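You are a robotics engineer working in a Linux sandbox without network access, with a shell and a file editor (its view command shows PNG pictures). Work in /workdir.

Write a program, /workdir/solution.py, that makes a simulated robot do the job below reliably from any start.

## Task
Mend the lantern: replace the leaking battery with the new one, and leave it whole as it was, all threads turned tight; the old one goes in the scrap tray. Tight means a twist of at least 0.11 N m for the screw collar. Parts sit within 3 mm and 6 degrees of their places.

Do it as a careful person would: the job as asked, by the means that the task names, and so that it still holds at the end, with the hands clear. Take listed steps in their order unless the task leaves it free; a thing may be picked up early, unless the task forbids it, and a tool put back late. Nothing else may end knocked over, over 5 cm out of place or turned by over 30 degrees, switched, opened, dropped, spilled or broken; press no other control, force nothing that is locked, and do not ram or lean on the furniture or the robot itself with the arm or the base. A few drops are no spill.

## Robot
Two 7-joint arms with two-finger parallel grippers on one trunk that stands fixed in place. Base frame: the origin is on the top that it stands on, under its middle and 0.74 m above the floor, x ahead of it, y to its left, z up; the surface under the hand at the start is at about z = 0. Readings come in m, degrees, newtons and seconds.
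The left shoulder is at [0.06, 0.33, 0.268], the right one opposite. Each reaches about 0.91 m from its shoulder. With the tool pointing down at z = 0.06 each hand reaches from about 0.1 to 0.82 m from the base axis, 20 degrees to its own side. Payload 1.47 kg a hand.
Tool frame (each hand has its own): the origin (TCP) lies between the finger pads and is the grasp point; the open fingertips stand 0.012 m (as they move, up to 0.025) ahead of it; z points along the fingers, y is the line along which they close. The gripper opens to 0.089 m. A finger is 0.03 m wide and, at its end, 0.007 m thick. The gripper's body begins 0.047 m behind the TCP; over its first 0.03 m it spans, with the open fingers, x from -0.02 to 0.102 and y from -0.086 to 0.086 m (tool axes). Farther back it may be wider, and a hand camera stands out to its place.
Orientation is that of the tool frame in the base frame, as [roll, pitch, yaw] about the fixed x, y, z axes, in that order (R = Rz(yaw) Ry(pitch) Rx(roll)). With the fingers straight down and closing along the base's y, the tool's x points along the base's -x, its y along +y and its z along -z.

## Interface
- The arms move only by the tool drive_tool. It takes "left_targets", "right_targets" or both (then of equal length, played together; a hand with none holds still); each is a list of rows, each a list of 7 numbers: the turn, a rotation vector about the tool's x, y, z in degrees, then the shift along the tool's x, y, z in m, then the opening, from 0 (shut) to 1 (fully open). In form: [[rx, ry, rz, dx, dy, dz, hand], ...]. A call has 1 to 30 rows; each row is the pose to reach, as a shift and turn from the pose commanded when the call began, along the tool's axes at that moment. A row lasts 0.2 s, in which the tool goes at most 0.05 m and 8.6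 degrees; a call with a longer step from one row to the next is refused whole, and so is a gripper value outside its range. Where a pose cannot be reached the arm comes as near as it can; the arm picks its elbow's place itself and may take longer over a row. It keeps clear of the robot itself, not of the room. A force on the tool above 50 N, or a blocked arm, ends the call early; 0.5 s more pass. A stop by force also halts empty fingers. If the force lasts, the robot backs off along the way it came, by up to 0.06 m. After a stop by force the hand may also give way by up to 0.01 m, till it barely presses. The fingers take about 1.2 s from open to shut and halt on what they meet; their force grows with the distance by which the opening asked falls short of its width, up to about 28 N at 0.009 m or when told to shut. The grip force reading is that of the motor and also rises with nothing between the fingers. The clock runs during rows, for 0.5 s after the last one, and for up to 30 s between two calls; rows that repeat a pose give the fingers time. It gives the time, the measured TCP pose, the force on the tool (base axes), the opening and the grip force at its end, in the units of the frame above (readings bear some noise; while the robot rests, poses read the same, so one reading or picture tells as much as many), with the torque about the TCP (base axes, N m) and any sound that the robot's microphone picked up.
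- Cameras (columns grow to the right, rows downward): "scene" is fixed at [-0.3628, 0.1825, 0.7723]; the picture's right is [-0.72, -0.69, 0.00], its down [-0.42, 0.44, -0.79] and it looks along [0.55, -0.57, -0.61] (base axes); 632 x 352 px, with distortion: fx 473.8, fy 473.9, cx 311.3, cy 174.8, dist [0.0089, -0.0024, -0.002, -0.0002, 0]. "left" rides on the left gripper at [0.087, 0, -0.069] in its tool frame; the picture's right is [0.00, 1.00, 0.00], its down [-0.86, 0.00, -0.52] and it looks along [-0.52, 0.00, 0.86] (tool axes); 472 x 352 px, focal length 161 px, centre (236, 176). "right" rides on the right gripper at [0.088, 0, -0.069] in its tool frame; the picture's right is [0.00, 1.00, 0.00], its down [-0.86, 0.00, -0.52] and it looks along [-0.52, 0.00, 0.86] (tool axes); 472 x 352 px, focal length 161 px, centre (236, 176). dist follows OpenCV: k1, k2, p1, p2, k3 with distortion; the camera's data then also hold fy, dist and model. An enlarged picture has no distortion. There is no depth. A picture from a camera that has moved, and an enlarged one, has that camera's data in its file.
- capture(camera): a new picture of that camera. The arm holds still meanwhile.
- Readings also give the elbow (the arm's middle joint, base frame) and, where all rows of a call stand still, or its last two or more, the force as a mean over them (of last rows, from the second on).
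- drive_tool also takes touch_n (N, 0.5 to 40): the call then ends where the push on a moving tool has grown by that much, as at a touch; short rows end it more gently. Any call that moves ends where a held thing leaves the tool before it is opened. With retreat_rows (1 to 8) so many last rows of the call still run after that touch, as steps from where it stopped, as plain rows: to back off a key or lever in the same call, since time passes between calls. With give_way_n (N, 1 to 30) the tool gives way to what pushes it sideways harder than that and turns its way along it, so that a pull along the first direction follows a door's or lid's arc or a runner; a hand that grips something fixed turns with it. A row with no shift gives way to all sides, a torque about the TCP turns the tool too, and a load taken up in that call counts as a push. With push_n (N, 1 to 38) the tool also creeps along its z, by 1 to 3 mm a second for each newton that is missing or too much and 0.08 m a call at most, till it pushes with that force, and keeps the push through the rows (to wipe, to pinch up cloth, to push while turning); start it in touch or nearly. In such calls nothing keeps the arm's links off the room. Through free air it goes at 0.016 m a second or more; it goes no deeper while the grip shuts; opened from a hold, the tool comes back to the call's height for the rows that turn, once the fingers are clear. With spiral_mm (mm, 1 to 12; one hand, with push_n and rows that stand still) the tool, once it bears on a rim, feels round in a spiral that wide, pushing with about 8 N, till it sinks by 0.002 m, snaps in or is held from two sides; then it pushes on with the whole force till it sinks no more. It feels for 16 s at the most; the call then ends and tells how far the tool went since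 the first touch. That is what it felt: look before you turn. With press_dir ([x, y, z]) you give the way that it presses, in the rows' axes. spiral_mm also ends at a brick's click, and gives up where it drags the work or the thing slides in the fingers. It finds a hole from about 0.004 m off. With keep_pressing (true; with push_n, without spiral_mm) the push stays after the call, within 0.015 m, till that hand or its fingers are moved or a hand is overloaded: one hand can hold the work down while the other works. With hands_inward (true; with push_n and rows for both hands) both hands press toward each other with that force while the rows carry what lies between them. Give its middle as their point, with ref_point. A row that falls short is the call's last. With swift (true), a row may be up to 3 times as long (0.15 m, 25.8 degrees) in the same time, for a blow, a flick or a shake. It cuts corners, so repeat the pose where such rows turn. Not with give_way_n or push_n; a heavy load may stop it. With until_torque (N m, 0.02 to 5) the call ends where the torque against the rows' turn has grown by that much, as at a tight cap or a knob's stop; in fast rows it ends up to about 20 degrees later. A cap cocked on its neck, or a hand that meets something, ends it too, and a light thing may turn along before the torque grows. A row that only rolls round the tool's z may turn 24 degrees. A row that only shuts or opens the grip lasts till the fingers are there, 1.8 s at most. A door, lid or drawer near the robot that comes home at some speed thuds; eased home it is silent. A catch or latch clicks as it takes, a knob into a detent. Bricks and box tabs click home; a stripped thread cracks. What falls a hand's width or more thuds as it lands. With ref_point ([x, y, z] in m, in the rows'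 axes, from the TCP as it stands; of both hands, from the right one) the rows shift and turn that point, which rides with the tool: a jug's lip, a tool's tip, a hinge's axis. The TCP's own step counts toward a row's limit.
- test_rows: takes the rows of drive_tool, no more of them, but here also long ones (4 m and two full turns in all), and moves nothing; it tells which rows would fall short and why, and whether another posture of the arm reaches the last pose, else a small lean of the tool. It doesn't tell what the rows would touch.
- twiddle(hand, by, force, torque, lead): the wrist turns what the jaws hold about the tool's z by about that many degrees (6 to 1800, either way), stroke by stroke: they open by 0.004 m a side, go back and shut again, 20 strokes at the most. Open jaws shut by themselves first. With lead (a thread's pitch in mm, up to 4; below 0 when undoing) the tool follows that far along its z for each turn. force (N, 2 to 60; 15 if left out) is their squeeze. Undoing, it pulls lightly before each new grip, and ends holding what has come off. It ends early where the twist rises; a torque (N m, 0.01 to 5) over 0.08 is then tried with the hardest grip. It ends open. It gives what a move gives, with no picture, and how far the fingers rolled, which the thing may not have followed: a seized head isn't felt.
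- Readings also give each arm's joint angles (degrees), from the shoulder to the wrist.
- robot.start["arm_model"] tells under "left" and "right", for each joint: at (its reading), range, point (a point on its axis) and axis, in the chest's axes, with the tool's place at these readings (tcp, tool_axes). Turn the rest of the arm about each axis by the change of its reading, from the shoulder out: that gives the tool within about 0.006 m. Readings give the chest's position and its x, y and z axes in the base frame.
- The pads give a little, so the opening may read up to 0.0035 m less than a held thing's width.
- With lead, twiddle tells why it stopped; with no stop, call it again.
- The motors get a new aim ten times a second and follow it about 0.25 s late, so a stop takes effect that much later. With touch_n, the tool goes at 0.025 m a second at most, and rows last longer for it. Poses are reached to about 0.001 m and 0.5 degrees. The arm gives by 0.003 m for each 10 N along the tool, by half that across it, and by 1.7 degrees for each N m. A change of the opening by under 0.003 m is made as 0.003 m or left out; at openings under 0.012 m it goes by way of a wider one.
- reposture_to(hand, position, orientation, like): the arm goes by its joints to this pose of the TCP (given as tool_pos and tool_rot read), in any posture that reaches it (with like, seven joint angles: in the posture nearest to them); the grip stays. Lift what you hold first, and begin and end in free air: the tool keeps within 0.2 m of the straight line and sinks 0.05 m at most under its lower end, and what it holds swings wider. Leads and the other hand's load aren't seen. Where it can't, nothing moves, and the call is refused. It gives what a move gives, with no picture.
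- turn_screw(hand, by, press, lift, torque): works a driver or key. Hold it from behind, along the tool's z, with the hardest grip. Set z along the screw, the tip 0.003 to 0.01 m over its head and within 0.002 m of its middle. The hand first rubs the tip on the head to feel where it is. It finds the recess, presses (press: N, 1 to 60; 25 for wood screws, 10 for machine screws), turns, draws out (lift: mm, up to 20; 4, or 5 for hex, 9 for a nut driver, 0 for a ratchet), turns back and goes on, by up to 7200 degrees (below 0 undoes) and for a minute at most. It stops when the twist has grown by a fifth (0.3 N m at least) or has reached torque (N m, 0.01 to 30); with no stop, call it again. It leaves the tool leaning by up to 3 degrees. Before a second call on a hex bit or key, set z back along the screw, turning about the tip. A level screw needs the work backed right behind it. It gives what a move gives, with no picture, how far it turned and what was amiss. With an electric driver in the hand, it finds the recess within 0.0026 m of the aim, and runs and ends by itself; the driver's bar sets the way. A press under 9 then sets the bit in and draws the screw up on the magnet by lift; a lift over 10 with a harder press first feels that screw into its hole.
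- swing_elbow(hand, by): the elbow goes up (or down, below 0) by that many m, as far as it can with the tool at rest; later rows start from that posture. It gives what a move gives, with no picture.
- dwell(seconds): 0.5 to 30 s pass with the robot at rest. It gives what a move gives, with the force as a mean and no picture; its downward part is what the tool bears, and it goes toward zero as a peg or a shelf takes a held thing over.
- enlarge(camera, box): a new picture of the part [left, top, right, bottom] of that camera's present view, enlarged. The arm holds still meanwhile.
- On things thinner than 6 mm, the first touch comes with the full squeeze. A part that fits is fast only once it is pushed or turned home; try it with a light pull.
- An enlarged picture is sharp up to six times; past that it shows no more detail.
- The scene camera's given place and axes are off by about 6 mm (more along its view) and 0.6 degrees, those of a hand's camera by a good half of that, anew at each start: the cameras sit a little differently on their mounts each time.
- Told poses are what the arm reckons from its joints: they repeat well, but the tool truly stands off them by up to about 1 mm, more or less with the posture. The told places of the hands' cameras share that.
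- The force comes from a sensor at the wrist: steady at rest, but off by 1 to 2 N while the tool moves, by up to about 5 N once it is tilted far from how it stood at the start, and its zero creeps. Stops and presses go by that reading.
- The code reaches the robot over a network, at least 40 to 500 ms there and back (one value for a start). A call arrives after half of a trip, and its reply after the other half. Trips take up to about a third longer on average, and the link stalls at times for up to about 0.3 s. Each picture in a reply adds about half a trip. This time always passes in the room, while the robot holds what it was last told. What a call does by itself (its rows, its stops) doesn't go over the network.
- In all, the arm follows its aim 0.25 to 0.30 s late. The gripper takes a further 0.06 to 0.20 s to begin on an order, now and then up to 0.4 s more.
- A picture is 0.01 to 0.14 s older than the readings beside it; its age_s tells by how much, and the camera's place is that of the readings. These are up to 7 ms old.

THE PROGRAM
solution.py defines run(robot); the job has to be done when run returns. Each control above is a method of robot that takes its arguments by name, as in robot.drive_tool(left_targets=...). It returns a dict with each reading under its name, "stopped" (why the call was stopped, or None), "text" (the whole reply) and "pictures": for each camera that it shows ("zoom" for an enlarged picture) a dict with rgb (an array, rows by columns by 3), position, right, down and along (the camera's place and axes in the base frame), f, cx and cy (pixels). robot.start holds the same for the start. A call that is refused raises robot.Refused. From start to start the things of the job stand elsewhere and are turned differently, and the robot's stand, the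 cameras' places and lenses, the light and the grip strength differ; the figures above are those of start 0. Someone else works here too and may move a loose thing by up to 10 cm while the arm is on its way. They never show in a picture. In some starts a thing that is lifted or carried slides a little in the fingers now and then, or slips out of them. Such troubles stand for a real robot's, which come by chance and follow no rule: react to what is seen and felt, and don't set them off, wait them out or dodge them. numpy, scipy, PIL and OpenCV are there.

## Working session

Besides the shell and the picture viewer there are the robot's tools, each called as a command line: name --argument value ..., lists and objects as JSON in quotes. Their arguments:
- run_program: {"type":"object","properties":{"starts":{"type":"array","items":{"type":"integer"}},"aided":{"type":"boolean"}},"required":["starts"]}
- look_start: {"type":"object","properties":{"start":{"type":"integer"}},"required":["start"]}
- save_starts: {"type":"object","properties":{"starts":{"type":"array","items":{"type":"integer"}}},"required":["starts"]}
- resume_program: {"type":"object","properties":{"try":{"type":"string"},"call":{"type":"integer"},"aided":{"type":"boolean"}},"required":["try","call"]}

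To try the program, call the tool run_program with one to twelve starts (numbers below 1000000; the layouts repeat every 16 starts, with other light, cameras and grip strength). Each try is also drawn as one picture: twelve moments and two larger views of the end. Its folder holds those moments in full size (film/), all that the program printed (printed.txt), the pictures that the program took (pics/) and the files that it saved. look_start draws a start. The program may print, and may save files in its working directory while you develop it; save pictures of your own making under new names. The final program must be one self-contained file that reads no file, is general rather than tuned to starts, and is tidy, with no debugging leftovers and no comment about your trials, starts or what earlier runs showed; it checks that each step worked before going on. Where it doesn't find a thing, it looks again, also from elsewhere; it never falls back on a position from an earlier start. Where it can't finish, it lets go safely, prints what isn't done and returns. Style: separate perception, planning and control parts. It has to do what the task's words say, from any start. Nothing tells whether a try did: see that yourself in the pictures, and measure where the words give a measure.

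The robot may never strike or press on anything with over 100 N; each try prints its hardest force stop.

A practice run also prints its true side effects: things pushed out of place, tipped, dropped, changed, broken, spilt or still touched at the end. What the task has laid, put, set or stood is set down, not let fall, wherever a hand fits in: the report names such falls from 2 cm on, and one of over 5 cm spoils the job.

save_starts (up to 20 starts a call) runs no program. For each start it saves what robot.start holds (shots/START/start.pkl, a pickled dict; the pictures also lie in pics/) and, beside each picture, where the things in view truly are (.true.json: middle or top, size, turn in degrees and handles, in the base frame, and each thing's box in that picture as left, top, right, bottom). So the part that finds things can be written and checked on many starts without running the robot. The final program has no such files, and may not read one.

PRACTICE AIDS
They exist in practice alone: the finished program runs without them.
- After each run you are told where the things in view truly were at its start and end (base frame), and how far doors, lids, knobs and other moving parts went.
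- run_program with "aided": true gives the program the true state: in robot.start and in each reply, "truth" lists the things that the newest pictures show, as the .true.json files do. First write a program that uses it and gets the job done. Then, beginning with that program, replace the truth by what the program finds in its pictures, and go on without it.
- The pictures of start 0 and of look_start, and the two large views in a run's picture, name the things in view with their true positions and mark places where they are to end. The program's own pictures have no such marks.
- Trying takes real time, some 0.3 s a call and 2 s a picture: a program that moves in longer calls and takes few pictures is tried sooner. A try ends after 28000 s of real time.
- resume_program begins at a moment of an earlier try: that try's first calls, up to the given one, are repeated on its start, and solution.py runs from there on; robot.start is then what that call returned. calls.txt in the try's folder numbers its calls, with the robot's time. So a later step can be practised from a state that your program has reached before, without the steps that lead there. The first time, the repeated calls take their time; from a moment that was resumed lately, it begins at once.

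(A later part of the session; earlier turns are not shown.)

```bash
cd /workdir && wc -l src/*.py dbg.py && cat src/00_head.py src/05_parts.py src/10_edges.py
```

```text
   57 src/00_head.py
   70 src/05_parts.py
  180 src/10_edges.py
  101 src/12_survey.py
   79 src/14_camera.py
  102 src/20_kin.py
   69 src/21_scene.py
  255 src/22_plan.py
  103 src/30_control.py
  525 src/40_job.py
   80 dbg.py
 1621 total
"""Mend the lantern: swap its leaking battery for the new one.

The collar is undone from the side, so that hood, globe and collar come off as
one piece (the "top"). The lamp unit follows, with its seal ring and reflector
on it. The old battery goes into the scrap tray and the new one into the base;
then the lantern is built up again and the collar is turned tight.

The file has four parts: perception, planning, control and the job itself.
Lengths are in m and angles in degrees; places are in the base frame.
"""
from contextlib import suppress
from dataclasses import dataclass, field, replace

import cv2
import numpy as np
from scipy import ndimage
from scipy.optimize import least_squares
from scipy.spatial import cKDTree
from scipy.spatial.transform import Rotation

UP = np.array([0.0, 0.0, 1.0])
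FULL_OPENING = 0.0888
FINGER_WIDTH = 0.03


class Setback(Exception):
    """A step went wrong; another attempt may succeed."""


class Trouble(Exception):
    """A step cannot be done."""


def unit(vectors):
    return vectors / np.maximum(np.linalg.norm(vectors, axis=-1, keepdims=True), 1e-12)


def level(heading):
    """The level unit vector(s) of a heading."""
    angle = np.radians(heading)
    return np.stack([np.cos(angle), np.sin(angle), np.zeros_like(angle)], axis=-1)


def heading_of(vector):
    return np.degrees(np.arctan2(vector[..., 1], vector[..., 0]))


def wrapped(angle):
    return (angle + 180.0) % 360.0 - 180.0


def fingertip_lead(opening):
    """How far the fingertips stand ahead of the TCP: they swing on links."""
    swing = 0.645 - (FULL_OPENING - opening) / 0.11
    return 0.055 * np.sqrt(1.0 - swing ** 2) - 0.030




# ---------------------------------------------------------------------------
# The lantern's parts
# ---------------------------------------------------------------------------

@dataclass(eq=False)
class Shape:
    """A solid of revolution, by (radius, height) pairs in mm: its outline, and its sharp rings."""

    outline: list
    rings: list

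    def __post_init__(self):
        self.outline, self.rings = np.array(self.outline) / 1000, np.array(self.rings) / 1000
        self.radius, self.top = self.outline.max(axis=0)
        self.bottom = self.outline[0, 1]

    def radius_at(self, heights):
        return np.interp(heights, self.outline[:, 1], self.outline[:, 0], left=0.0, right=0.0)


@dataclass(eq=False)
class Part:
    """A thing of the job. Heights count from its own foot, but for `seat` and `entry`."""

    name: str
    signs: list            # (colour, there or not, inner radius, outer radius, height), in mm
    shape: Shape           # as it stands on the table
    hanging: Shape = None  # as it hangs in the fingers or sits in the lantern
    least_vote: float = 0.05  # how well the signs must agree
    width: float = 0.0     # between the fingers
    lowest: float = 0.0    # the fingers stay above this
    seat: float = 0.0      # the height of its foot in the lantern
    entry: float = 0.0     # the height of its foot where it begins to fit

    def __post_init__(self):
        self.hanging = self.hanging or self.shape


def top_shape(collar):
    """Globe and hood, with the collar's lower edge at this height."""
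    hood = [(29.3, 62), (29.3, 71), (8, 81), (8, 85), (6, 87)]
    rings = [(29.4, collar), (29.4, collar + 28), (23.7, collar + 28)]
    return Shape(rings + [(23.7, 62)] + hood, rings + hood)


CELL = Shape([(16.4, 0), (16.4, 58), (15, 59)], [(16.4, 0.5), (16.4, 46), (15, 59), (3.7, 60.3)])
CELL_TOP = [("red", True, 4, 12, 59), ("red", False, 22, 30, 59)]

BASE = Part("lantern", [("green", True, 34, 46, 6), ("green", False, 58, 68, 5)],
            Shape([(51, 0), (51, 5), (30.8, 8), (30.8, 40), (25.4, 40), (25.4, 52)],
                  [(51, 5), (30.8, 8), (30.8, 40), (25.4, 40), (25.4, 52), (18.3, 52)]), least_vote=0.15)
TRAY = Part("scrap tray", [("red", True, 0, 42, 17), ("red", False, 72, 88, 17)], Shape([(70, 0), (70, 30)], []),
            least_vote=0.4)
OLD = Part("leaking battery", CELL_TOP, CELL, width=0.0327, lowest=0.046, seat=0.0085, entry=0.052)
NEW = replace(OLD, name="new battery", signs=CELL_TOP + [("blue", True, 0, 14, 10)])
LAMP = Part("lamp unit", [("red", True, 21, 26, 8), ("red", False, 0, 14, 32), ("red", False, 34, 42, 8)],
            Shape([(25.4, 0), (25.4, 11), (20.2, 11), (20.2, 30), (8, 35), (8, 55), (6, 59)],
                  [(25.4, 3), (25.4, 11), (20.2, 11), (20.2, 30), (6, 59)]),
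            width=0.0159, lowest=0.038, seat=0.052, entry=0.069)
TOP = Part("top", [("green", True, 10, 24, 73), ("green", False, 38, 48, 71)], top_shape(0), top_shape(-20),
           width=0.0585, lowest=0.054, seat=0.063, entry=0.085)

MENDED = [NEW, LAMP, TOP]

TRAY_FLOOR = 0.004
COLLAR_WIDTH, COLLAR_GRIP_HEIGHT = 0.0588, 0.0645
THREAD_PITCH, THREAD_TURN = 0.002, 1080.0
TIGHT_TWIST = 0.11


# ---------------------------------------------------------------------------
# Perception
# ---------------------------------------------------------------------------

ENOUGH_EDGES, PLENTY_OF_EDGES = 0.45, 0.8


@dataclass(eq=False)
class Body:
    """A shape somewhere: the middle of its foot, and its axes (z runs along it)."""

    shape: Shape
    pos: np.ndarray
    rot: np.ndarray = field(default_factory=lambda: np.eye(3))

    def moved(self, twist, pivot):
        """The body after a shift twist[:3] and a turn twist[3:] about the pivot."""
        turn = Rotation.from_rotvec(twist[3:]).as_matrix()
        return Body(self.shape, pivot + turn @ (self.pos - pivot) + twist[:3], turn @ self.rot)

    def hull(self, margin):
        """Points all round the body."""
        rings = [(radius + margin) * level(np.arange(0.0, 360.0, 30.0)) + height * UP
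                 for radius, height in self.shape.outline]
        return np.vstack(rings) @ self.rot.T + self.pos

    def hides(self, points, eye):
        way = points[:, None] + np.arange(0.001, 0.16, 0.0015)[:, None] * unit(eye - points)[:, None]
        local = (way - self.pos) @ self.rot
        inside = np.hypot(local[..., 0], local[..., 1]) < self.shape.radius_at(local[..., 2]) - 0.0003
        return inside.any(axis=1)

    def edges(self, eye):
        """Points and tangents of the rings and of the silhouette, as seen from the eye."""
        eye = (eye - self.pos) @ self.rot
        facing, points, tangents = heading_of(eye), [], []
        for radius, height in self.shape.rings:
            around = facing + np.linspace(0, 360, int(12 + radius / 0.0006), endpoint=False)
            points.append(radius * level(around) + height * UP)
            tangents.append(level(around + 90))
        for (radius, height), (out, rise) in zip(self.shape.outline, np.diff(self.shape.outline, axis=0)):
            cosine = (radius + out * (eye[2] - height) / max(rise, 1e-9)) / np.hypot(*eye[:2])
            if rise > 0.004 and abs(cosine) < 1:
                for side in level(facing + np.degrees(np.arccos(cosine)) * np.array([-1, 1])):
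                    shares = np.linspace(0, 1, int(3 + rise / 0.003))[1:-1, None]
                    points.append((radius + shares * out) * side + (height + shares * rise) * UP)
                    tangents.append(np.tile(unit(out * side + rise * UP), (len(shares), 1)))
        return np.vstack(points) @ self.rot.T + self.pos, np.vstack(tangents) @ self.rot.T


@dataclass(eq=False)
class View:
    """A picture with its camera; `clear` marks where the gripper is not in the way."""

    rgb: np.ndarray
    eye: np.ndarray
    axes: np.ndarray
    focal: float
    centre: np.ndarray
    clear: np.ndarray = None

    def adjusted(self, error):
        """The view with its camera shifted and turned along its own axes."""
        return replace(self, eye=self.eye + self.axes @ error[:3],
                       axes=self.axes @ Rotation.from_rotvec(error[3:]).as_matrix())

    def project(self, points):
        local = (points - self.eye) @ self.axes
        return self.centre + self.focal * local[..., :2] / np.maximum(local[..., 2:], 1e-3)

    def rays(self, pixels):
        local = np.concatenate([(pixels - self.centre) / self.focal, np.ones_like(pixels[..., :1])], -1)
        return local @ self.axes.T

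    def shows(self, pixels):
        return sample(self.clear, pixels) > 0.99


def sample(image, pixels):
    """The image's values at pixel places of any shape; zero outside it."""
    flat = np.clip(pixels, -9, 9999).reshape(-1, 2).astype(np.float32)
    rows = np.resize(flat, (len(flat) // 1000 + 1, 1000, 2))
    values = cv2.remap(np.asarray(image, np.float32), rows, None, cv2.INTER_LINEAR)
    return values.reshape(-1, *image.shape[2:])[:len(flat)].reshape(pixels.shape[:-1] + image.shape[2:])


def contrast(view, pixels, normals, blur):
    """How clearly an edge with these normals runs through the pixels, from 0 to 1."""
    image = cv2.GaussianBlur(view.rgb.astype(np.float32), (0, 0), blur)
    down, right = np.gradient(image, axis=(0, 1))
    gain = blur / (image.mean() + 10.0)
    right, down = gain * sample(right, pixels), gain * sample(down, pixels)
    across = np.sum((right * normals[..., :1] + down * normals[..., 1:]) ** 2, axis=-1)
    along = np.sum((right * normals[..., 1:] - down * normals[..., :1]) ** 2, axis=-1)
    strength = np.sqrt(np.maximum(across - 2 * along, 0.0))
    return strength / (strength + 0.08)


def visible_edges(view, bodies, others):
    """The bodies' edge points that the view shows, and their normals in the picture."""
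    points, tangents = map(np.vstack, zip(*[body.edges(view.eye) for body in bodies]))
    pixels = view.project(points)
    seen = view.shows(pixels) & ~np.any([body.hides(points, view.eye) for body in bodies + others], axis=0)
    normals = unit(view.project(points + 1e-4 * tangents) - pixels)[:, ::-1] * [1, -1]
    return points[seen], normals[seen]


def nearest_edges(view, points, normals, reach):
    """For each point the clearest edge within reach (m): its pixel, its contrast, and px per m."""
    pixels, scale = view.project(points), view.focal / ((points - view.eye) @ view.axes[:, 2])
    steps = np.linspace(-1, 1, 41)
    line = pixels[:, None] + (np.maximum(reach * scale, 2.0)[:, None] * steps)[..., None] * normals[:, None]
    profile = ndimage.gaussian_filter1d(contrast(view, line, normals[:, None], 1.0), 2.0, mode="nearest")
    peaks = (profile > np.roll(profile, 1, 1)) & (profile > np.roll(profile, -1, 1)) & (np.abs(steps) < 1)
    best = np.argmax(profile * peaks * (1 - 0.5 * steps ** 2), axis=1)
    each = np.arange(len(points))
    return line[each, best], (profile * peaks)[each, best], scale


def search(view, bodies, others, ways, reach):
    """The shift along two ways that lays the bodies' edges best onto the picture's."""
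    points, normals = visible_edges(view, bodies, others)
    steps = np.arange(-reach, reach + 1e-6, 0.001)
    shifts = np.stack(np.meshgrid(steps, steps), -1).reshape(-1, 2) @ ways
    blur = np.clip(0.0006 * view.focal / np.linalg.norm(bodies[0].pos - view.eye), 1.0, 3.0)
    pixels = view.project(points + shifts[:, None])
    return shifts[np.argmax(np.sum(contrast(view, pixels, normals, blur) * view.shows(pixels), axis=1))]


def fit(views, bodies, freedoms, others=(), camera=False):
    """Move the bodies as one, by the twists in `freedoms`, onto the edges in the views.

    Gives the bodies, the share of their edges that was found, and (with `camera`)
    the error of the camera's place and axes that fits best.
    """
    error, free = np.zeros(6), len(freedoms)
    doubt = np.repeat([0.004, 0.006], 3)
    for reach in (0.006, 0.004) * camera + (0.0025, 0.0015, 0.001, 0.001):
        matches, pivot = [], bodies[0].pos
        for view in views:
            points, normals = visible_edges(view.adjusted(error), bodies, list(others))
            matches.append((view, points, normals, *nearest_edges(view.adjusted(error), points, normals, reach)))
        weights = np.concatenate([match[4] for match in matches])
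        if len(weights) < 30:
            return bodies, 0.0, error

        def misses(values):
            twist, shift = values[:free] @ freedoms, values[free:] if camera else error
            turn, parts = Rotation.from_rotvec(twist[3:]).as_matrix(), []
            for view, points, normals, found, _, scale in matches:
                pixels = view.adjusted(shift).project((points - pivot) @ turn.T + pivot + twist[:3])
                parts.append(np.sum((pixels - found) * normals, axis=1) / scale)
            return np.concatenate(parts)

        def costs(values):
            robust = np.arcsinh(misses(values) / (0.15 * reach))
            return np.concatenate([weights * robust, values[free:] / doubt[:len(values) - free]])

        values = least_squares(costs, np.concatenate([np.zeros(free), error[:6 * camera]]),
                               x_scale=1e-3, max_nfev=12).x
        bodies = [body.moved(values[:free] @ freedoms, pivot) for body in bodies]
        error = values[free:] if camera else error
    return bodies, np.mean((weights > 0.2) & (np.abs(misses(values)) < 0.0006)), error


def gripper_mask(view, tool_pos, tool_rot, opening):
    """Where the view is not covered by the fingers, their links or the gripper's body."""
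    clear = np.ones(view.rgb.shape[:2], np.uint8)
    inner, tip = opening / 2 - 0.001, fingertip_lead(opening) + 0.002
    boxes = [((-0.03, 0.04), (-0.06, 0.06), (-0.075, -0.06))]
    for side in (-1, 1):
        boxes.append(((-0.017, 0.017), (side * inner, side * (inner + 0.012)), (tip, -0.03)))
        boxes.append(((-0.017, 0.019), (side * inner, side * (inner + 0.035)), (tip - 0.04, -0.05)))
        boxes.append(((-0.017, 0.022), (side * 0.005, side * 0.086), (-0.04, -0.06)))
    for box in boxes:
        corners = np.stack(np.meshgrid(*box), -1).reshape(-1, 3) @ tool_rot.T + tool_pos
        cv2.fillConvexPoly(clear, cv2.convexHull(view.project(corners).astype(np.int32)), 0)
    return cv2.erode(clear, np.ones((3, 3)), borderValue=0)
```

```bash
cd /workdir && cat src/12_survey.py src/14_camera.py src/20_kin.py src/21_scene.py
```

```text
def pixel_grid(view):
    rows, columns = view.rgb.shape[:2]
    return np.stack(np.meshgrid(np.arange(columns), np.arange(rows)), -1).astype(float)


def stereo_points(one, other):
    """Points of patterned surfaces, from two views a small sideways step apart."""
    if (other.eye - one.eye) @ one.axes[:, 0] < 0:
        one, other = other, one
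    right = unit(other.eye - one.eye)
    down = unit(np.cross(one.axes[:, 2], right))
    rays = replace(one, axes=np.stack([right, down, np.cross(right, down)], 1)).rays(pixel_grid(one))
    places = [view.project(view.eye + rays) for view in (one, other)]
    greys = [sample(view.rgb.mean(axis=2) * view.clear, at) for view, at in zip((one, other), places)]
    matcher = cv2.StereoSGBM_create(0, 64, 5, P1=200, P2=1600, uniquenessRatio=20, disp12MaxDiff=1,
                                    speckleWindowSize=100, speckleRange=1)
    padded = [np.pad(grey, ((0, 0), (64, 0))).astype(np.uint8) for grey in greys]
    disparity = matcher.compute(*padded)[:, 64:] / 16.0
    back = pixel_grid(one) - disparity[..., None] * [1, 0]
    left, matched = greys[0], sample(greys[1], back)
    slopes = [cv2.Sobel(grey, cv2.CV_32F, 1, 0) / 8 for grey in (left, matched)]
    power = [cv2.blur(product, (7, 7)) for product in (slopes[0] ** 2, slopes[1] ** 2, slopes[0] * slopes[1])]
    good = (disparity > 2) & (power[0] > 16) & (power[2] > 0.85 * np.sqrt(np.abs(power[0] * power[1])))
    good &= np.abs(slopes[0]) > 4
    good &= ndimage.binary_erosion(one.shows(places[0]) & (sample(other.shows(places[1]), back) > 0.99), iterations=5)
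    depth = one.focal * np.linalg.norm(other.eye - one.eye) / disparity[good]
    return one.eye + rays[good] * depth[:, None]


def tall_points(pairs):
    """Points that stand up from the table, where enough of them agree."""
    points = np.vstack([stereo_points(*pair) for pair in pairs])
    points = points[(points[:, 2] > 0.05) & (points[:, 2] < 0.45) & (np.abs(points[:, :2]).max(axis=1) < 1.2)]
    cells = np.unique(np.round(points / 0.008), axis=0) * 0.008
    return cells[cKDTree(cells).query_ball_point(cells, 0.03, return_length=True) >= 12]


HUES = {"red": (2, 11, 0.22), "green": (140, 30, 0.09), "blue": (222, 17, 0.12)}
GRID_STEP = 0.004


def table_grid(middle, reach):
    steps = np.arange(-reach, reach + 1e-6, GRID_STEP)
    return np.stack(np.meshgrid(middle[0] + steps, middle[1] + steps, 0.0, indexing="ij"), -1)[:, :, 0]


def table_tint(views, places):
    """The colour cast of the camera and the light, taking the table at these places as grey."""
    colours = np.vstack([sample(view.rgb, view.project(places))[view.shows(view.project(places))] for view in views])
    return np.median((colours + 1) / (colours.mean(axis=1, keepdims=True) + 1), axis=0)


def colour_mask(view, tint, colour):
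    """The pixels of one of the HUES, or those that are "plain": grey, and without any edge."""
    image = cv2.GaussianBlur((view.rgb / tint).astype(np.float32), (0, 0), 0.7)
    hue, saturation, value = np.moveaxis(cv2.cvtColor(image, cv2.COLOR_RGB2HSV), -1, 0)
    if colour == "plain":
        slope = np.hypot(*np.gradient(np.log(value + 10)))
        return (saturation < 0.12) & (slope < 0.045) & (value > 0.3 * np.median(value))
    middle, spread, least = HUES[colour]
    return (np.abs(wrapped(hue - middle)) < spread) & (saturation > least)


def from_above(views, tint, colour, places):
    """For each place, how many views show the colour there, and how many show the place."""
    hits, seen = np.zeros((2, *places.shape[:-1]))
    for view in views:
        pixels = view.project(places)
        hits += view.shows(pixels) * sample(colour_mask(view, tint, colour), pixels)
        seen += view.shows(pixels)
    return hits, seen


def likely_places(views, tint, part, grid):
    """Where the views agree best with a thing's signs: a few places, the best first."""
    votes = np.ones(grid.shape[:2])
    steps = np.arange(-25, 26) * GRID_STEP
    for colour, present, inner, outer, height in part.signs:
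        radii = np.hypot(steps, steps[:, None]) * 1000
        ring = ((radii >= inner) & (radii <= outer)).astype(float)
        hits, seen = (cv2.filter2D(count, -1, ring / ring.sum())
                      for count in from_above(views, tint, colour, grid + height / 1000 * UP))
        share = np.clip(hits / np.maximum(seen, 0.25 * len(views)), 0, 1)
        votes *= share if present else (1 - share) ** 2
    places = []
    while votes.max() > part.least_vote and len(places) < 3:
        near = np.linalg.norm(grid - grid.reshape(-1, 3)[np.argmax(votes)], axis=-1) < 0.04
        places.append(grid[near & (votes > 0.9 * votes.max())].mean(axis=0))
        votes[near] = 0
    return places


def bare_table(views, tint, grid, around):
    """For each place of the grid, how far the bare table that joins `around` reaches from it."""
    hits, seen = from_above(views, tint, "plain", grid)
    bare = (hits >= 1.5) & (hits > 0.6 * seen)
    pieces, _ = ndimage.label(ndimage.binary_opening(bare, iterations=2))
    nearby = pieces[(np.linalg.norm(grid - around, axis=-1) < 0.12) & (pieces > 0)]
    return ndimage.distance_transform_edt(np.pad(np.isin(pieces, nearby), 1))[1:-1, 1:-1] * GRID_STEP


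def told_view(picture):
    axes = np.stack([picture[name] for name in ("right", "down", "along")], axis=1)
    return View(picture["rgb"], np.array(picture["position"]), axes, picture["f"],
                np.array([picture["cx"], picture["cy"]]) - 0.5, np.ones(picture["rgb"].shape[:2]))


def likely_side(start):
    """The side of the robot on which the scene camera sees more of the lantern's green."""
    view = told_view(start["pictures"]["scene"])
    grid = table_grid([0.15, 0.0], 0.66)
    grid = grid[np.abs(grid[..., 0] - 0.15) < 0.3]
    hits, _ = from_above([view], table_tint([view], grid), "green", grid + 0.06 * UP)
    return "left" if hits @ np.sign(grid[:, 1]) > 0 else "right"


class Camera:
    """The camera on a hand. Its place is reckoned from the hand's, by way of its mount."""

    def __init__(self, robot, hand):
        self.robot, self.hand = robot, hand
        told = told_view(robot.start["pictures"][hand.side])
        self.mount = replace(told, eye=(told.eye - hand.pos) @ hand.rot, axes=hand.rot.T @ told.axes)

    def placed(self, view):
        hand = self.hand
        view = replace(view, eye=hand.pos + hand.rot @ self.mount.eye, axes=hand.rot @ self.mount.axes)
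        return replace(view, clear=gripper_mask(view, hand.pos, hand.rot, hand.opening))

    def wide(self):
        self.hand.rest()
        reply = self.robot.capture(camera=self.hand.side)
        return self.placed(told_view(reply["pictures"][self.hand.side]))

    def close(self, bodies, margin=0.012):
        """An enlarged view of the bodies."""
        self.hand.rest()
        pixels = self.placed(self.mount).project(np.vstack([body.hull(margin) for body in bodies]))
        box = np.clip([pixels.min(axis=0), pixels.max(axis=0)], 0, self.mount.rgb.shape[1::-1]).astype(int)
        if np.min(box[1] - box[0]) < 24:
            return self.wide()
        reply = self.robot.enlarge(camera=self.hand.side, box=box.ravel().tolist())
        return self.placed(told_view(reply["pictures"]["zoom"]))


def without(view, bodies):
    """The view with these bodies masked out."""
    clear = view.clear.copy()
    for body in bodies:
        cv2.fillConvexPoly(clear, cv2.convexHull(view.project(body.hull(0.003)).astype(np.int32)), 0)
    return replace(view, clear=clear)


def fit_standing(view, bodies, others=(), reach=0.012):
    """Bodies that stand together, shifted onto the view's edges; None if they are not there."""
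    shift = search(view, bodies, list(others), np.eye(3)[:2], reach)
    bodies = [replace(body, pos=body.pos + shift) for body in bodies]
    bodies, found, _ = fit([view], bodies, np.eye(6)[:2], others)
    return bodies if found > ENOUGH_EDGES else None


def fit_held(view, body, tool_pos, tool_rot):
    """A body in the fingers, which may have slid or swung there; None if it is not there."""
    x, y, z = tool_rot.T
    swing = np.concatenate([np.zeros(3), y])
    freedoms = np.vstack([np.hstack([[x, y, z], np.zeros((3, 3))]), swing])
    (best,), most, _ = fit([view], [body], freedoms)
    for angle in np.radians([0, -6, 6, -13, 13, -22, 22]):
        if most > PLENTY_OF_EDGES:
            break
        guess = body.moved(angle * swing, tool_pos + 0.015 * z)
        guess.pos = guess.pos + search(view, [guess], [], np.array([x, z]), 0.012)
        (guess,), found, _ = fit([view], [guess], freedoms)
        if found > most + 0.08:
            best, most = guess, found
    return best if most > ENOUGH_EDGES else None


# ---------------------------------------------------------------------------
# Planning
# ---------------------------------------------------------------------------

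def tool_axes(heading, tilt):
    """The tool pointing down with its camera toward `heading`, then tilted.

    A positive tilt raises the camera and points the fingers along the heading.
    The fingers always close along a level line, as upright round parts need.
    """
    ahead = level(heading)
    angle = np.radians(tilt)[..., None]
    cos, sin = np.cos(angle), np.sin(angle)
    x, z = cos * ahead + sin * UP, sin * ahead - cos * UP
    return np.stack([x, np.cross(z, x), z], axis=-1)


class Arm:
    """The kinematics of one arm; every method works on many postures at once."""

    LIMIT_MARGIN = 4.0

    def __init__(self, start, side):
        model = start["arm_model"][side]
        chest, axes = np.array(start["chest position"]), np.array(start["chest axes"])
        self.at = np.array(model["at"])
        self.low, self.high = np.array(model["range"]).T
        self.points = np.array(model["point"]) @ axes + chest
        self.axes = unit(np.array(model["axis"]) @ axes)
        self.tcp = np.array(model["tcp"]) @ axes + chest
        self.tool = (np.array(model["tool_axes"]) @ axes).T
        self.foot = self.points[0] * [1, 1, 0]
        self.outward = np.sign(self.foot[1])

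    def forward(self, joints):
        """TCP places, tool axes, and a point and the axis of each joint."""
        turn = np.tile(np.eye(3), (len(joints), 1, 1))
        shift = np.zeros((len(joints), 3))
        points, axes = [], []
        for point, axis, angle in zip(self.points, self.axes, (joints - self.at).T):
            points.append(turn @ point + shift)
            axes.append(turn @ axis)
            turn = turn @ Rotation.from_rotvec(np.outer(angle, axis), degrees=True).as_matrix()
            shift = points[-1] - turn @ point
        return turn @ self.tcp + shift, turn @ self.tool, np.stack(points, 1), np.stack(axes, 1)

    def solve(self, joints, pos, rot, rounds, free=1.0):
        """The least change of the free joints that reaches the poses, and whether it does."""
        for _ in range(rounds):
            tcp, tool, points, axes = self.forward(joints)
            twist = Rotation.from_matrix(rot @ tool.transpose(0, 2, 1)).as_rotvec()
            error = np.hstack([pos - tcp, 0.3 * twist])
            moves = np.concatenate([np.cross(axes, tcp[:, None] - points), 0.3 * axes], axis=2)
            moves = moves * np.reshape(free, (-1, 1))
            gram = moves.transpose(0, 2, 1) @ moves + 1e-5 * np.eye(6)
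            step = np.degrees(moves @ np.linalg.solve(gram, error[..., None]))[..., 0]
            joints = joints + step / np.maximum(1.0, np.abs(step).max(1, keepdims=True) / 15.0)
        return joints, np.linalg.norm(error, axis=1) < 0.001

    def posture(self, pos, rot, swing=0.0):
        """Postures with the elbow up, swung aside by `swing`, and whether they are valid."""
        wrist = pos - 0.25 * rot[:, :, 2]
        joints = np.tile([0.0, -10.0, 0.0, 140.0, 0.0, 60.0, 0.0], (len(pos), 1))
        joints[:, 0] = heading_of(wrist - self.foot) * self.axes[0, 2]
        joints[:, 2] = swing
        _, tool, _, axes = self.forward(joints)
        sine = np.sum(np.cross(tool[:, :, 1], rot[:, :, 1]) * axes[:, 6], axis=1)
        joints[:, 6] = np.degrees(np.arctan2(sine, np.sum(tool[:, :, 1] * rot[:, :, 1], axis=1)))
        joints, reached = self.solve(joints, pos, rot, 30, free=np.arange(7) != 2)
        joints[:, 6] = wrapped(joints[:, 6])
        return joints, reached & (self.slack(joints) > 0)

    def slack(self, joints):
        """How far the nearest joint is from its end, beyond the margin."""
        return np.minimum(joints - self.low, self.high - joints).min(axis=-1) - self.LIMIT_MARGIN

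    def links(self, joints):
        """Balls (centres, radii) that cover the arm from the elbow to the gripper's body."""
        tcp, tool, points, axes = self.forward(joints)
        elbow, wrist = points[:, 3], points[:, 4]
        forearm = axes[:, 4] * np.sign(np.sum(axes[:, 4] * (elbow - wrist), axis=1))[:, None]
        centres = [elbow] + [wrist + back * forearm for back in (0.3, 0.2, 0.1, 0.0)]
        centres += [tcp - back * tool[:, :, 2] for back in (0.25, 0.2, 0.15)]
        return np.stack(centres, 1), np.array([0.075, 0.07, 0.07, 0.07, 0.065, 0.055, 0.05, 0.048])


def line(pos_a, rot_a, pos_b, rot_b, step=0.04, turn=8.0):
    """Poses along a straight line, with a gentle start and end."""
    spin = Rotation.from_matrix(rot_b @ rot_a.T).as_rotvec(degrees=True)
    shares = eased(max(np.linalg.norm(pos_b - pos_a) / step, np.linalg.norm(spin) / turn))
    return [(pos_a + share * (pos_b - pos_a),
             Rotation.from_rotvec(share * spin, degrees=True).as_matrix() @ rot_a) for share in shares]


def eased(steps):
    """Shares of a way of so many full steps, with half steps at both ends."""
    if steps <= 0.5:
        return np.array([1.0])
    sizes = np.concatenate([[0.5], np.ones(int(np.ceil(steps - 1.0))), [0.5]])
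    return np.cumsum(sizes) / sizes.sum()



class Scene:
    """What is known of the things: the places of the loose ones, and the state of the lantern."""

    def __init__(self):
        self.places = {}
        self.stack = [OLD, LAMP, TOP]  # the parts in the lantern, from the bottom up
        self.spins = {}                # how far each part is turned from how it sat in the lantern
        self.missing = []              # things that have to be looked for
        self.undone = 0.0              # how far the collar is turned from tight
        self.collar = "tight"          # or "turning", or "free"
        self.misfit = False            # the top has to come off and go on again
        self.inspected = False

    def place(self, part):
        return self.places[BASE] + part.seat * UP if part in self.stack else self.places[part]

    def whole(self, part):
        """The thing that stands on the table and has the part in it."""
        return BASE if part in self.stack else part

    def group(self, part, place=None):
        """The bodies that stand together with the part, here or at another place."""
        part = self.whole(part)
        place = self.places[part] if place is None else place
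        if part is not BASE:
            return [Body(part.shape, place)]
        shapes = {TOP: top_shape(-20 + 1000 * THREAD_PITCH * np.clip(self.undone, 0, THREAD_TURN) / 360)}
        return [Body(BASE.shape, place)] + [Body(shapes.get(each, each.shape), place + each.seat * UP)
                                            for each in self.stack]

    def bodies(self, but=None):
        """All bodies, but those that stand together with this part."""
        return [body for part in self.places if part is not self.whole(but) for body in self.group(part)]

    def bodies_without(self, part):
        """All bodies once the part has been taken up."""
        return [body for body in self.bodies() if np.any(body.pos != self.place(part))]

    def remove(self, part):
        self.places.pop(part, None)
        self.stack = [each for each in self.stack if each is not part]

    def miss(self, part):
        if self.whole(part) not in self.missing:
            self.missing.append(self.whole(part))

    def scrapped(self):
        return OLD in self.places and np.linalg.norm(self.places[OLD] - self.places[TRAY]) < 0.035

    def goal(self, part):
        """Where a part goes next: into the BASE, into the TRAY, or (None) aside on the table."""
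        stack = [each for each in self.stack if each is not part] + [part]
        return TRAY if part is OLD else BASE if stack == MENDED[:len(stack)] else None

    def next_part(self):
        """The part that has to be moved next; None once the lantern is built up."""
        if self.stack != MENDED[:len(self.stack)] or self.misfit:
            return self.stack[-1]
        if not self.scrapped():
            return OLD
        return next((part for part in MENDED if part not in self.stack), None)

    def not_done(self):
        wants = [("the leaking battery is not in the scrap tray", TRAY in self.places and self.scrapped())]
        wants += [(f"the {part.name} is not in the lantern", part in self.stack) for part in MENDED]
        wants += [("the collar is not tight", self.collar == "tight")]
        return [text for text, met in wants if not met]
```

```bash
cd /workdir && cat src/22_plan.py src/30_control.py
```

```text
CLEARANCE = 0.008
LOW_THINGS = 0.04   # whatever lies about on the table may be this high
UNSEEN_BEHIND = -0.225


def gripper_balls(opening):
    """Balls (x, y, z, radius in the tool frame) that cover the gripper, fingertips first."""
    half, tip = opening / 2, fingertip_lead(opening)
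    pairs = [(half + 0.003, tip - 0.012, 0.014), (half + 0.01, tip - 0.04, 0.017),
             (half / 2 + 0.04, -0.05, 0.024), (0.025, -0.097, 0.04)]
    balls = [(0.0, side * y, z, radius) for y, z, radius in pairs for side in (-1, 1)]
    return np.array(balls + [(0.055, 0.0, -0.085, 0.018), (0.09, 0.0, -0.08, 0.022)])


def grip_pose(part, place, heading, tilt):
    """The tool's pose(s) for pinching an upright part as low down as is allowed."""
    rot, tilt = tool_axes(heading, tilt), np.asarray(tilt)[..., None]
    across = -0.008 * np.clip(tilt / 20.0, -1.0, 1.0)
    rise = (FINGER_WIDTH / 2 - np.abs(across)) * np.abs(np.sin(np.radians(tilt)))
    tip = place + (part.lowest + rise) * UP
    return tip - across * rot[..., 0] - fingertip_lead(part.width) * rot[..., 2], rot


def collar_pose(place, heading, tilt, back=0.0):
    """The tool's pose(s) for pinching the collar from the side."""
    rot = tool_axes(heading, tilt)
    return place + COLLAR_GRIP_HEIGHT * UP - (0.012 + back) * rot[..., 2], rot


def approach_opening(part):
    return min(FULL_OPENING, part.width + 0.024)


def apart(bodies, place):
    """The bodies that do not stand at this place."""
    return [body for body in bodies if np.linalg.norm((body.pos - place)[:2]) > 0.025 and body.shape is not TRAY.shape]


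def combinations(*choices):
    return [values.ravel().astype(float) for values in np.meshgrid(*choices)]


@dataclass
class Transfer:
    """How to move a part. Its bearings are the tool's headings, from straight out from the arm."""

    tilt: float
    first_bearing: float
    last_bearing: float
    height: float       # of the part's foot on the way
    hover: float        # of the tool above its grip, before it takes the part
    joints: np.ndarray  # at that hover


@dataclass
class Sweep:
    """How to work the collar: the tool's headings run through middle +- half."""

    tilt: float
    middle: float
    half: float
    joints: np.ndarray  # at the middle heading, drawn back by BACK

    BACK = 0.09


class Planner:
    """Finds postures and ways that one arm can take and that keep clear of the room."""

    def __init__(self, arm, other_arm):
        self.arm = arm
        self.posts = [(arm.foot, 0.072, 0.3), (other_arm.foot, 0.12, 1.0), (np.zeros(3), 0.05, 1.0)]
        self.tall = cKDTree(np.empty((0, 3)))

    def note_tall(self, points):
        """Take the points, and all that is under them, as being in the way."""
        points = points[np.linalg.norm((points - self.arm.foot)[:, :2], axis=1) > 0.11]
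        columns = np.vstack([points - drop * UP for drop in np.arange(0.0, 0.45, 0.016)])
        self.tall = cKDTree(np.unique(np.round(columns[columns[:, 2] > 0] / 0.008), axis=0) * 0.008)

    def gaps(self, centres, radii, bodies):
        """How far each ball is from the room and from the bodies."""
        gaps = np.minimum(self.tall.query(centres, distance_upper_bound=0.15)[0], centres[..., 0] - UNSEEN_BEHIND)
        posts = [(body.pos, body.shape.radius, body.pos[2] + body.shape.top) for body in bodies]
        for place, radius, top in self.posts + posts:
            aside = np.linalg.norm((centres - place)[..., :2], axis=-1) - radius
            gaps = np.minimum(gaps, np.hypot(np.maximum(aside, 0), np.maximum(centres[..., 2] - top, 0)))
        return gaps - radii

    def clearance(self, joints, opening, bodies):
        """The least gap of each posture."""
        flat, balls = joints.reshape(-1, 7), gripper_balls(opening)
        tcp, tool, _, _ = self.arm.forward(flat)
        centres, radii = self.arm.links(flat)
        centres = np.concatenate([tcp[:, None] + balls[:, :3] @ tool.transpose(0, 2, 1), centres], axis=1)
        radii = np.concatenate([balls[:, 3], radii])
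        above = (centres[..., 2] - radii)[:, 4:].min(axis=1) - LOW_THINGS
        gaps = self.gaps(centres, radii, bodies).min(axis=1)
        return np.where(above < CLEARANCE, np.minimum(above, gaps), gaps).reshape(joints.shape[:-1])

    def strain(self, joints, opening, bodies):
        """A cost for each posture: it grows near things and joint ends, and is endless at them."""
        gap, slack = self.clearance(joints, opening, bodies), self.arm.slack(joints)
        cost = 3.0 * np.clip(1 - gap / 0.04, 0, 1) ** 2 + 1.5 * np.clip(1 - slack / 12.0, 0, 1) ** 2
        return np.where((gap > CLEARANCE) & (slack > 0), cost, np.inf)

    def trace(self, joints, poses, opening, bodies):
        """The postures as the arms follow the poses, and the worst strain for each arm."""
        track, lost = [], np.zeros(len(joints), bool)
        for pos, rot in poses:
            joints, reached = self.arm.solve(joints, pos, rot, 7)
            track.append(joints)
            lost |= ~reached
        track = np.array(track)
        return track, np.where(lost, np.inf, self.strain(track, opening, bodies).max(axis=0))

    def azimuth(self, place):
        return heading_of(place - self.arm.foot)

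    def station(self, azimuth, bearing=0.0, tilt=10.0, radius=0.36, height=0.34):
        """Pose(s) high above the table; angles count toward the arm's own side."""
        azimuth, bearing = self.arm.outward * azimuth, self.arm.outward * bearing
        pos = self.arm.foot + np.asarray(radius)[..., None] * level(azimuth) + np.multiply.outer(height, UP)
        return pos, tool_axes(azimuth + bearing, tilt)

    def routes(self, start, goal, opening, bodies):
        """Lists of postures that lead to the goal in clear straight lines of the joints, best first."""
        stops, valid = self.arm.posture(*self.station(*combinations(
            [-20, 10, 40, 70, 100], [-110, 0, 110], [-15, 15], [0.26, 0.34], [0.27, 0.37])))
        stops = np.vstack([goal, stops[valid]])
        shares = np.linspace(0, 1, 15)[:, None, None]
        ends = self.clearance(np.array([start, goal]), opening, bodies)
        needed = np.minimum(0.025, np.minimum(ends[0] - 0.003 + 0.06 * shares, ends[1] - 0.003 + 0.06 * (1 - shares)))

        def effort(first, last):
            clear = self.clearance(first + shares * (last - first), opening, bodies) >= needed[..., 0]
            return np.where(clear.all(axis=0), np.linalg.norm((last - first) * [2, 2, 1, 2, 1, 1, 0.4], axis=-1), np.inf)

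        there, on = effort(start, stops), effort(stops, goal)
        routes = [(there[0], [goal])] + [(a + b + 30, [stop, goal]) for a, b, stop in zip(there, on, stops)][1:]
        for first in np.argsort(there)[:4]:
            rest = effort(stops[first], stops) + on
            routes.append((there[first] + rest.min() + 60, [stops[first], stops[np.argmin(rest)], goal]))
        return [route for cost, route in sorted(routes, key=lambda item: item[0]) if np.isfinite(cost)]

    def outlooks(self, place, height, bodies):
        """Postures for looking down at a place from different sides, the easiest first."""
        bearing, tilt, rise = combinations(np.arange(-90, 91, 15), [0, -12, -24, -36], [0.05, 0.09])
        pos, rot = place + np.outer(height + rise, UP), tool_axes(self.azimuth(place) + bearing, tilt)
        joints, valid = self.arm.posture(pos, rot)
        cost = np.where(valid, self.strain(joints, FULL_OPENING, bodies), np.inf) + np.abs(tilt + 10) / 40 + 3 * rise
        chosen = []
        for wish in (0, -70, 70):
            best = np.argmin(cost + np.abs(bearing - wish) / 30)
            if np.isfinite(cost[best]):
                chosen.append(joints[best])
                cost[bearing == bearing[best]] = np.inf
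        return chosen

    def arc(self, first, last, first_bearing, last_bearing, shares):
        """Places and headings on the way between two places, going round the arm's foot."""
        radii = [np.linalg.norm((place - self.arm.foot)[:2]) for place in (first, last)]
        way = []
        for share in shares:
            azimuth = self.azimuth(first) + share * wrapped(self.azimuth(last) - self.azimuth(first))
            place = self.arm.foot + np.interp(share, [0, 1], radii) * level(azimuth)
            way.append((place, azimuth + first_bearing + share * (last_bearing - first_bearing)))
        return way

    def grips(self, part, place, bodies):
        """All grips of a part at a place: their bearings, tilts, postures and costs."""
        bearing, tilt = combinations(np.arange(-150, 151, 15), [0, -8, -16, -24, -32, -42, 15, 30])
        joints, valid = self.arm.posture(*grip_pose(part, place, self.azimuth(place) + bearing, tilt))
        cost = np.where(valid, self.strain(joints, approach_opening(part), apart(bodies, place)), np.inf)
        return bearing, tilt, joints, cost + np.abs(tilt) / 60 + (bearing / 150) ** 2

    def carrying_height(self, part, first, last, bodies):
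        """The least height at which a part passes over all that is on its way."""
        places = np.array([place for place, _ in self.arc(first, last, 0, 0, np.linspace(0, 1, 15))])
        rim = (places[:, None] + part.shape.radius * level(np.arange(0.0, 360.0, 45.0))).reshape(-1, 3)
        rim = rim[np.linalg.norm(rim - self.arm.foot, axis=1) > 0.09]
        for height in np.arange(CELL.top + 0.012, 0.28, 0.005):
            if self.gaps(rim + height * UP, 0.0, bodies).min() > 0.015:
                break
        return height - part.hanging.bottom

    def transfers(self, part, first, last, bodies, turn=None, held=None):
        """Ways to take the part at one place and to set it down at another, best first.

        `turn` is how far the part should turn on the way, if that matters.
        `held` gives bearing, tilt and posture where the part is in the fingers already.
        """
        start_bearing, start_tilt, joints, start_cost = \
            self.grips(part, first, bodies) if held is None else [np.array([value]) for value in (*held, 0.0)]
        end_bearing, end_tilt, _, end_cost = self.grips(part, last, bodies)
        pairs = start_cost[:, None] + end_cost + np.abs(start_bearing[:, None] - end_bearing) / 200
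        pairs[start_tilt[:, None] != end_tilt] = np.inf
        if turn is not None:
            turns = self.azimuth(last) + end_bearing - self.azimuth(first) - start_bearing[:, None]
            pairs += np.minimum(np.abs(wrapped(turns - turn)) / 12, 3.0)
        best = np.argsort(pairs, axis=None)[:min(150, np.isfinite(pairs).sum())]
        if not len(best):
            return []
        a, b = np.unravel_index(best, pairs.shape)
        way = self.arc(first, last, start_bearing[a], end_bearing[b], np.linspace(0, 1, 9))
        height, opening = self.carrying_height(part, first, last, bodies), approach_opening(part)
        hover = part.shape.top - part.lowest + 0.035

        def poses(steps, heights):
            return [grip_pose(part, place + z * UP, heading, start_tilt[a]) for place, heading in steps for z in heights]

        near, far = apart(bodies, first), apart(bodies, last)
        hovering, come = self.trace(joints[a], poses(way[:1], [first[2] + hover * (held is None)]), opening, near)
        lifted, lift = self.trace(joints[a], poses(way[:1], np.linspace(first[2], height, 3)[1:]), part.width, near)
        across, cross = self.trace(lifted[-1], poses(way[1:], [height]), part.width, bodies)
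        _, lower = self.trace(across[-1], poses(way[-1:], np.linspace(height, last[2], 4)[1:]), opening, far)
        cost = pairs[a, b] + np.max([lift, cross, lower] + [come] * (held is None), axis=0)
        return [Transfer(start_tilt[a[k]], start_bearing[a[k]], end_bearing[b[k]], height, hover, hovering[-1, k])
                for k in np.argsort(cost) if np.isfinite(cost[k])]

    def sweeps(self, place, bodies):
        """Ways to work the collar of the lantern at this place, best first."""
        others = apart(bodies, place)
        middle, tilt, swing = combinations(np.arange(-180, 180, 10), [65, 73], [-50, -25, 0, 25, 50])
        joints, valid = self.arm.posture(*collar_pose(place, middle, tilt), swing)
        valid &= np.isfinite(self.strain(joints, FULL_OPENING, others))
        if not valid.any():
            return []
        middle, tilt, joints, found = middle[valid], tilt[valid], joints[valid], []
        out, entering = self.trace(joints, [collar_pose(place, middle, tilt, back)
                                            for back in np.linspace(0, Sweep.BACK, 4)], FULL_OPENING, others)
        for half in (30.0, 22.0, 15.0):
            tracks, costs = zip(*[self.trace(joints, [collar_pose(place, middle + turn, tilt)
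                                                      for turn in np.linspace(0, side * (half + 4), 6)],
                                             COLLAR_WIDTH + 0.012, others) for side in (-1, 1)])
            pace = np.abs(np.diff(tracks, axis=1)).max(axis=(0, 1, 3)) / ((half + 4) / 5)
            cost = np.max([entering, *costs], axis=0) + np.where(pace < 2.2, pace, np.inf) + 45.0 / half
            found += [(cost[k], Sweep(tilt[k], middle[k], half, out[-1, k])) for k in np.flatnonzero(np.isfinite(cost))]
        return [sweep for _, sweep in sorted(found, key=lambda item: item[0])]

    def parking_spots(self, grid, bare, lantern, bodies):
        """Free places on the table for a part of the lantern, some way apart, best first."""
        spots, bare = grid[bare > 0.034], bare[bare > 0.034]
        radius = np.linalg.norm(spots - self.arm.foot, axis=1)
        gap = self.gaps(spots + 0.03 * UP, 0.03, bodies)
        cost = (np.linalg.norm(spots - lantern, axis=1) / 0.3 + np.clip(0.23 - radius, 0, 1) / 0.05
                + 2 * np.clip(1 - gap / 0.07, 0, 1) ** 2 + np.clip(0.055 - bare, 0, 1) / 0.03)
        cost[(gap < 0.018) | (radius > 0.45)] = np.inf
        chosen = []
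        while np.isfinite(cost).any() and len(chosen) < 12:
            chosen.append(spots[np.argmin(cost)])
            cost[np.linalg.norm(spots - chosen[-1], axis=1) < 0.035] = np.inf
        return chosen
# ---------------------------------------------------------------------------
# Control
# ---------------------------------------------------------------------------

class Hand:
    """One arm and its gripper: the last readings, and the pose that it was last told (its aim)."""

    def __init__(self, robot, side):
        self.robot, self.side = robot, side
        self.read(robot.start)
        self.aim_pos, self.aim_rot, self.aim_opening = self.pos, self.rot, FULL_OPENING

    def read(self, reply):
        def reading(name):
            return np.array(reply[f"{self.side}_{name}"], float)

        self.reply = reply
        self.pos = reading("tool_pos")
        self.rot = Rotation.from_euler("xyz", reading("tool_rot"), degrees=True).as_matrix()
        self.force, self.torque = reading("contact_force"), reading("ft_torque")
        self.opening, self.joints = float(reading("opening")), reading("joint angles")

    @property
    def heading(self):
        return heading_of(self.rot[:, 1]) + 90.0

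    def rows(self, poses):
        """The targets for poses (place, axes and, where it changes, the opening)."""
        rows, opening = [], self.aim_opening
        for pos, rot, *change in poses:
            opening = change[0] if change else opening
            turn = Rotation.from_matrix(self.aim_rot.T @ rot).as_rotvec(degrees=True)
            row = [*turn, *self.aim_rot.T @ (pos - self.aim_pos), min(1.0, opening / FULL_OPENING)]
            rows.append([float(value) for value in row])
        return {f"{self.side}_targets": rows}

    def drive(self, poses, **options):
        """Go through the poses; False if the arm was stopped or fell short."""
        for first in range(0, len(poses), 30):
            batch = poses[first:first + 30]
            targets = self.rows(batch)
            try:
                self.read(self.robot.drive_tool(**targets, **options))
            except self.robot.Refused:
                return False
            self.aim_opening = targets[f"{self.side}_targets"][-1][6] * FULL_OPENING
            if self.reply["stopped"] or "out of reach" in self.reply["text"]:
                self.aim_pos, self.aim_rot = self.pos, self.rot
                return False
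            self.aim_pos, self.aim_rot = batch[-1][:2]
        return True

    def can_follow(self, poses):
        try:
            return "fall short" not in self.robot.test_rows(**self.rows(poses))["text"]
        except self.robot.Refused:
            return False

    def move(self, pos, rot=None, step=0.04, **options):
        rot = self.aim_rot if rot is None else rot
        return self.drive(line(self.aim_pos, self.aim_rot, pos, rot, step), **options)

    def trim(self, pos, rot):
        """Bring the measured pose, not just the aim, onto a nearby pose in free air."""
        for _ in range(3):
            miss = Rotation.from_matrix(rot @ self.rot.T).magnitude()
            if np.linalg.norm(pos - self.pos) < 0.0005 and np.degrees(miss) < 0.5:
                break
            self.aim_pos, self.aim_rot = self.pos, self.rot
            self.move(pos, rot, step=0.01)
        self.aim_pos, self.aim_rot = pos + (self.pos - pos) / 2, rot

    def grip(self, opening):
        self.drive([(self.aim_pos, self.aim_rot, opening)])

    def reposture(self, pos, rot, joints):
        """Go by the joints to a pose; False if that is refused or ends elsewhere."""
        angles = Rotation.from_matrix(rot).as_euler("xyz", degrees=True)
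        try:
            self.read(self.robot.reposture_to(hand=self.side, position=pos.tolist(),
                                              orientation=angles.tolist(), like=joints.tolist()))
        except self.robot.Refused:
            return False
        arrived = np.linalg.norm(self.pos - pos) < 0.005
        self.aim_pos, self.aim_rot = (pos, rot) if arrived else (self.pos, self.rot)
        return arrived

    def rest(self):
        self.read(self.robot.dwell(seconds=0.5))

    def load(self):
        """The downward force on the tool at rest."""
        self.rest()
        return -self.force[2]

    def twist(self, place):
        """The last reading of the twist on the tool, about the upright line through a place."""
        return (self.torque + np.cross(self.pos - place, self.force))[2]

    def holds(self, width):
        return self.aim_opening == 0.0 and abs(self.opening - width) < 0.004
```

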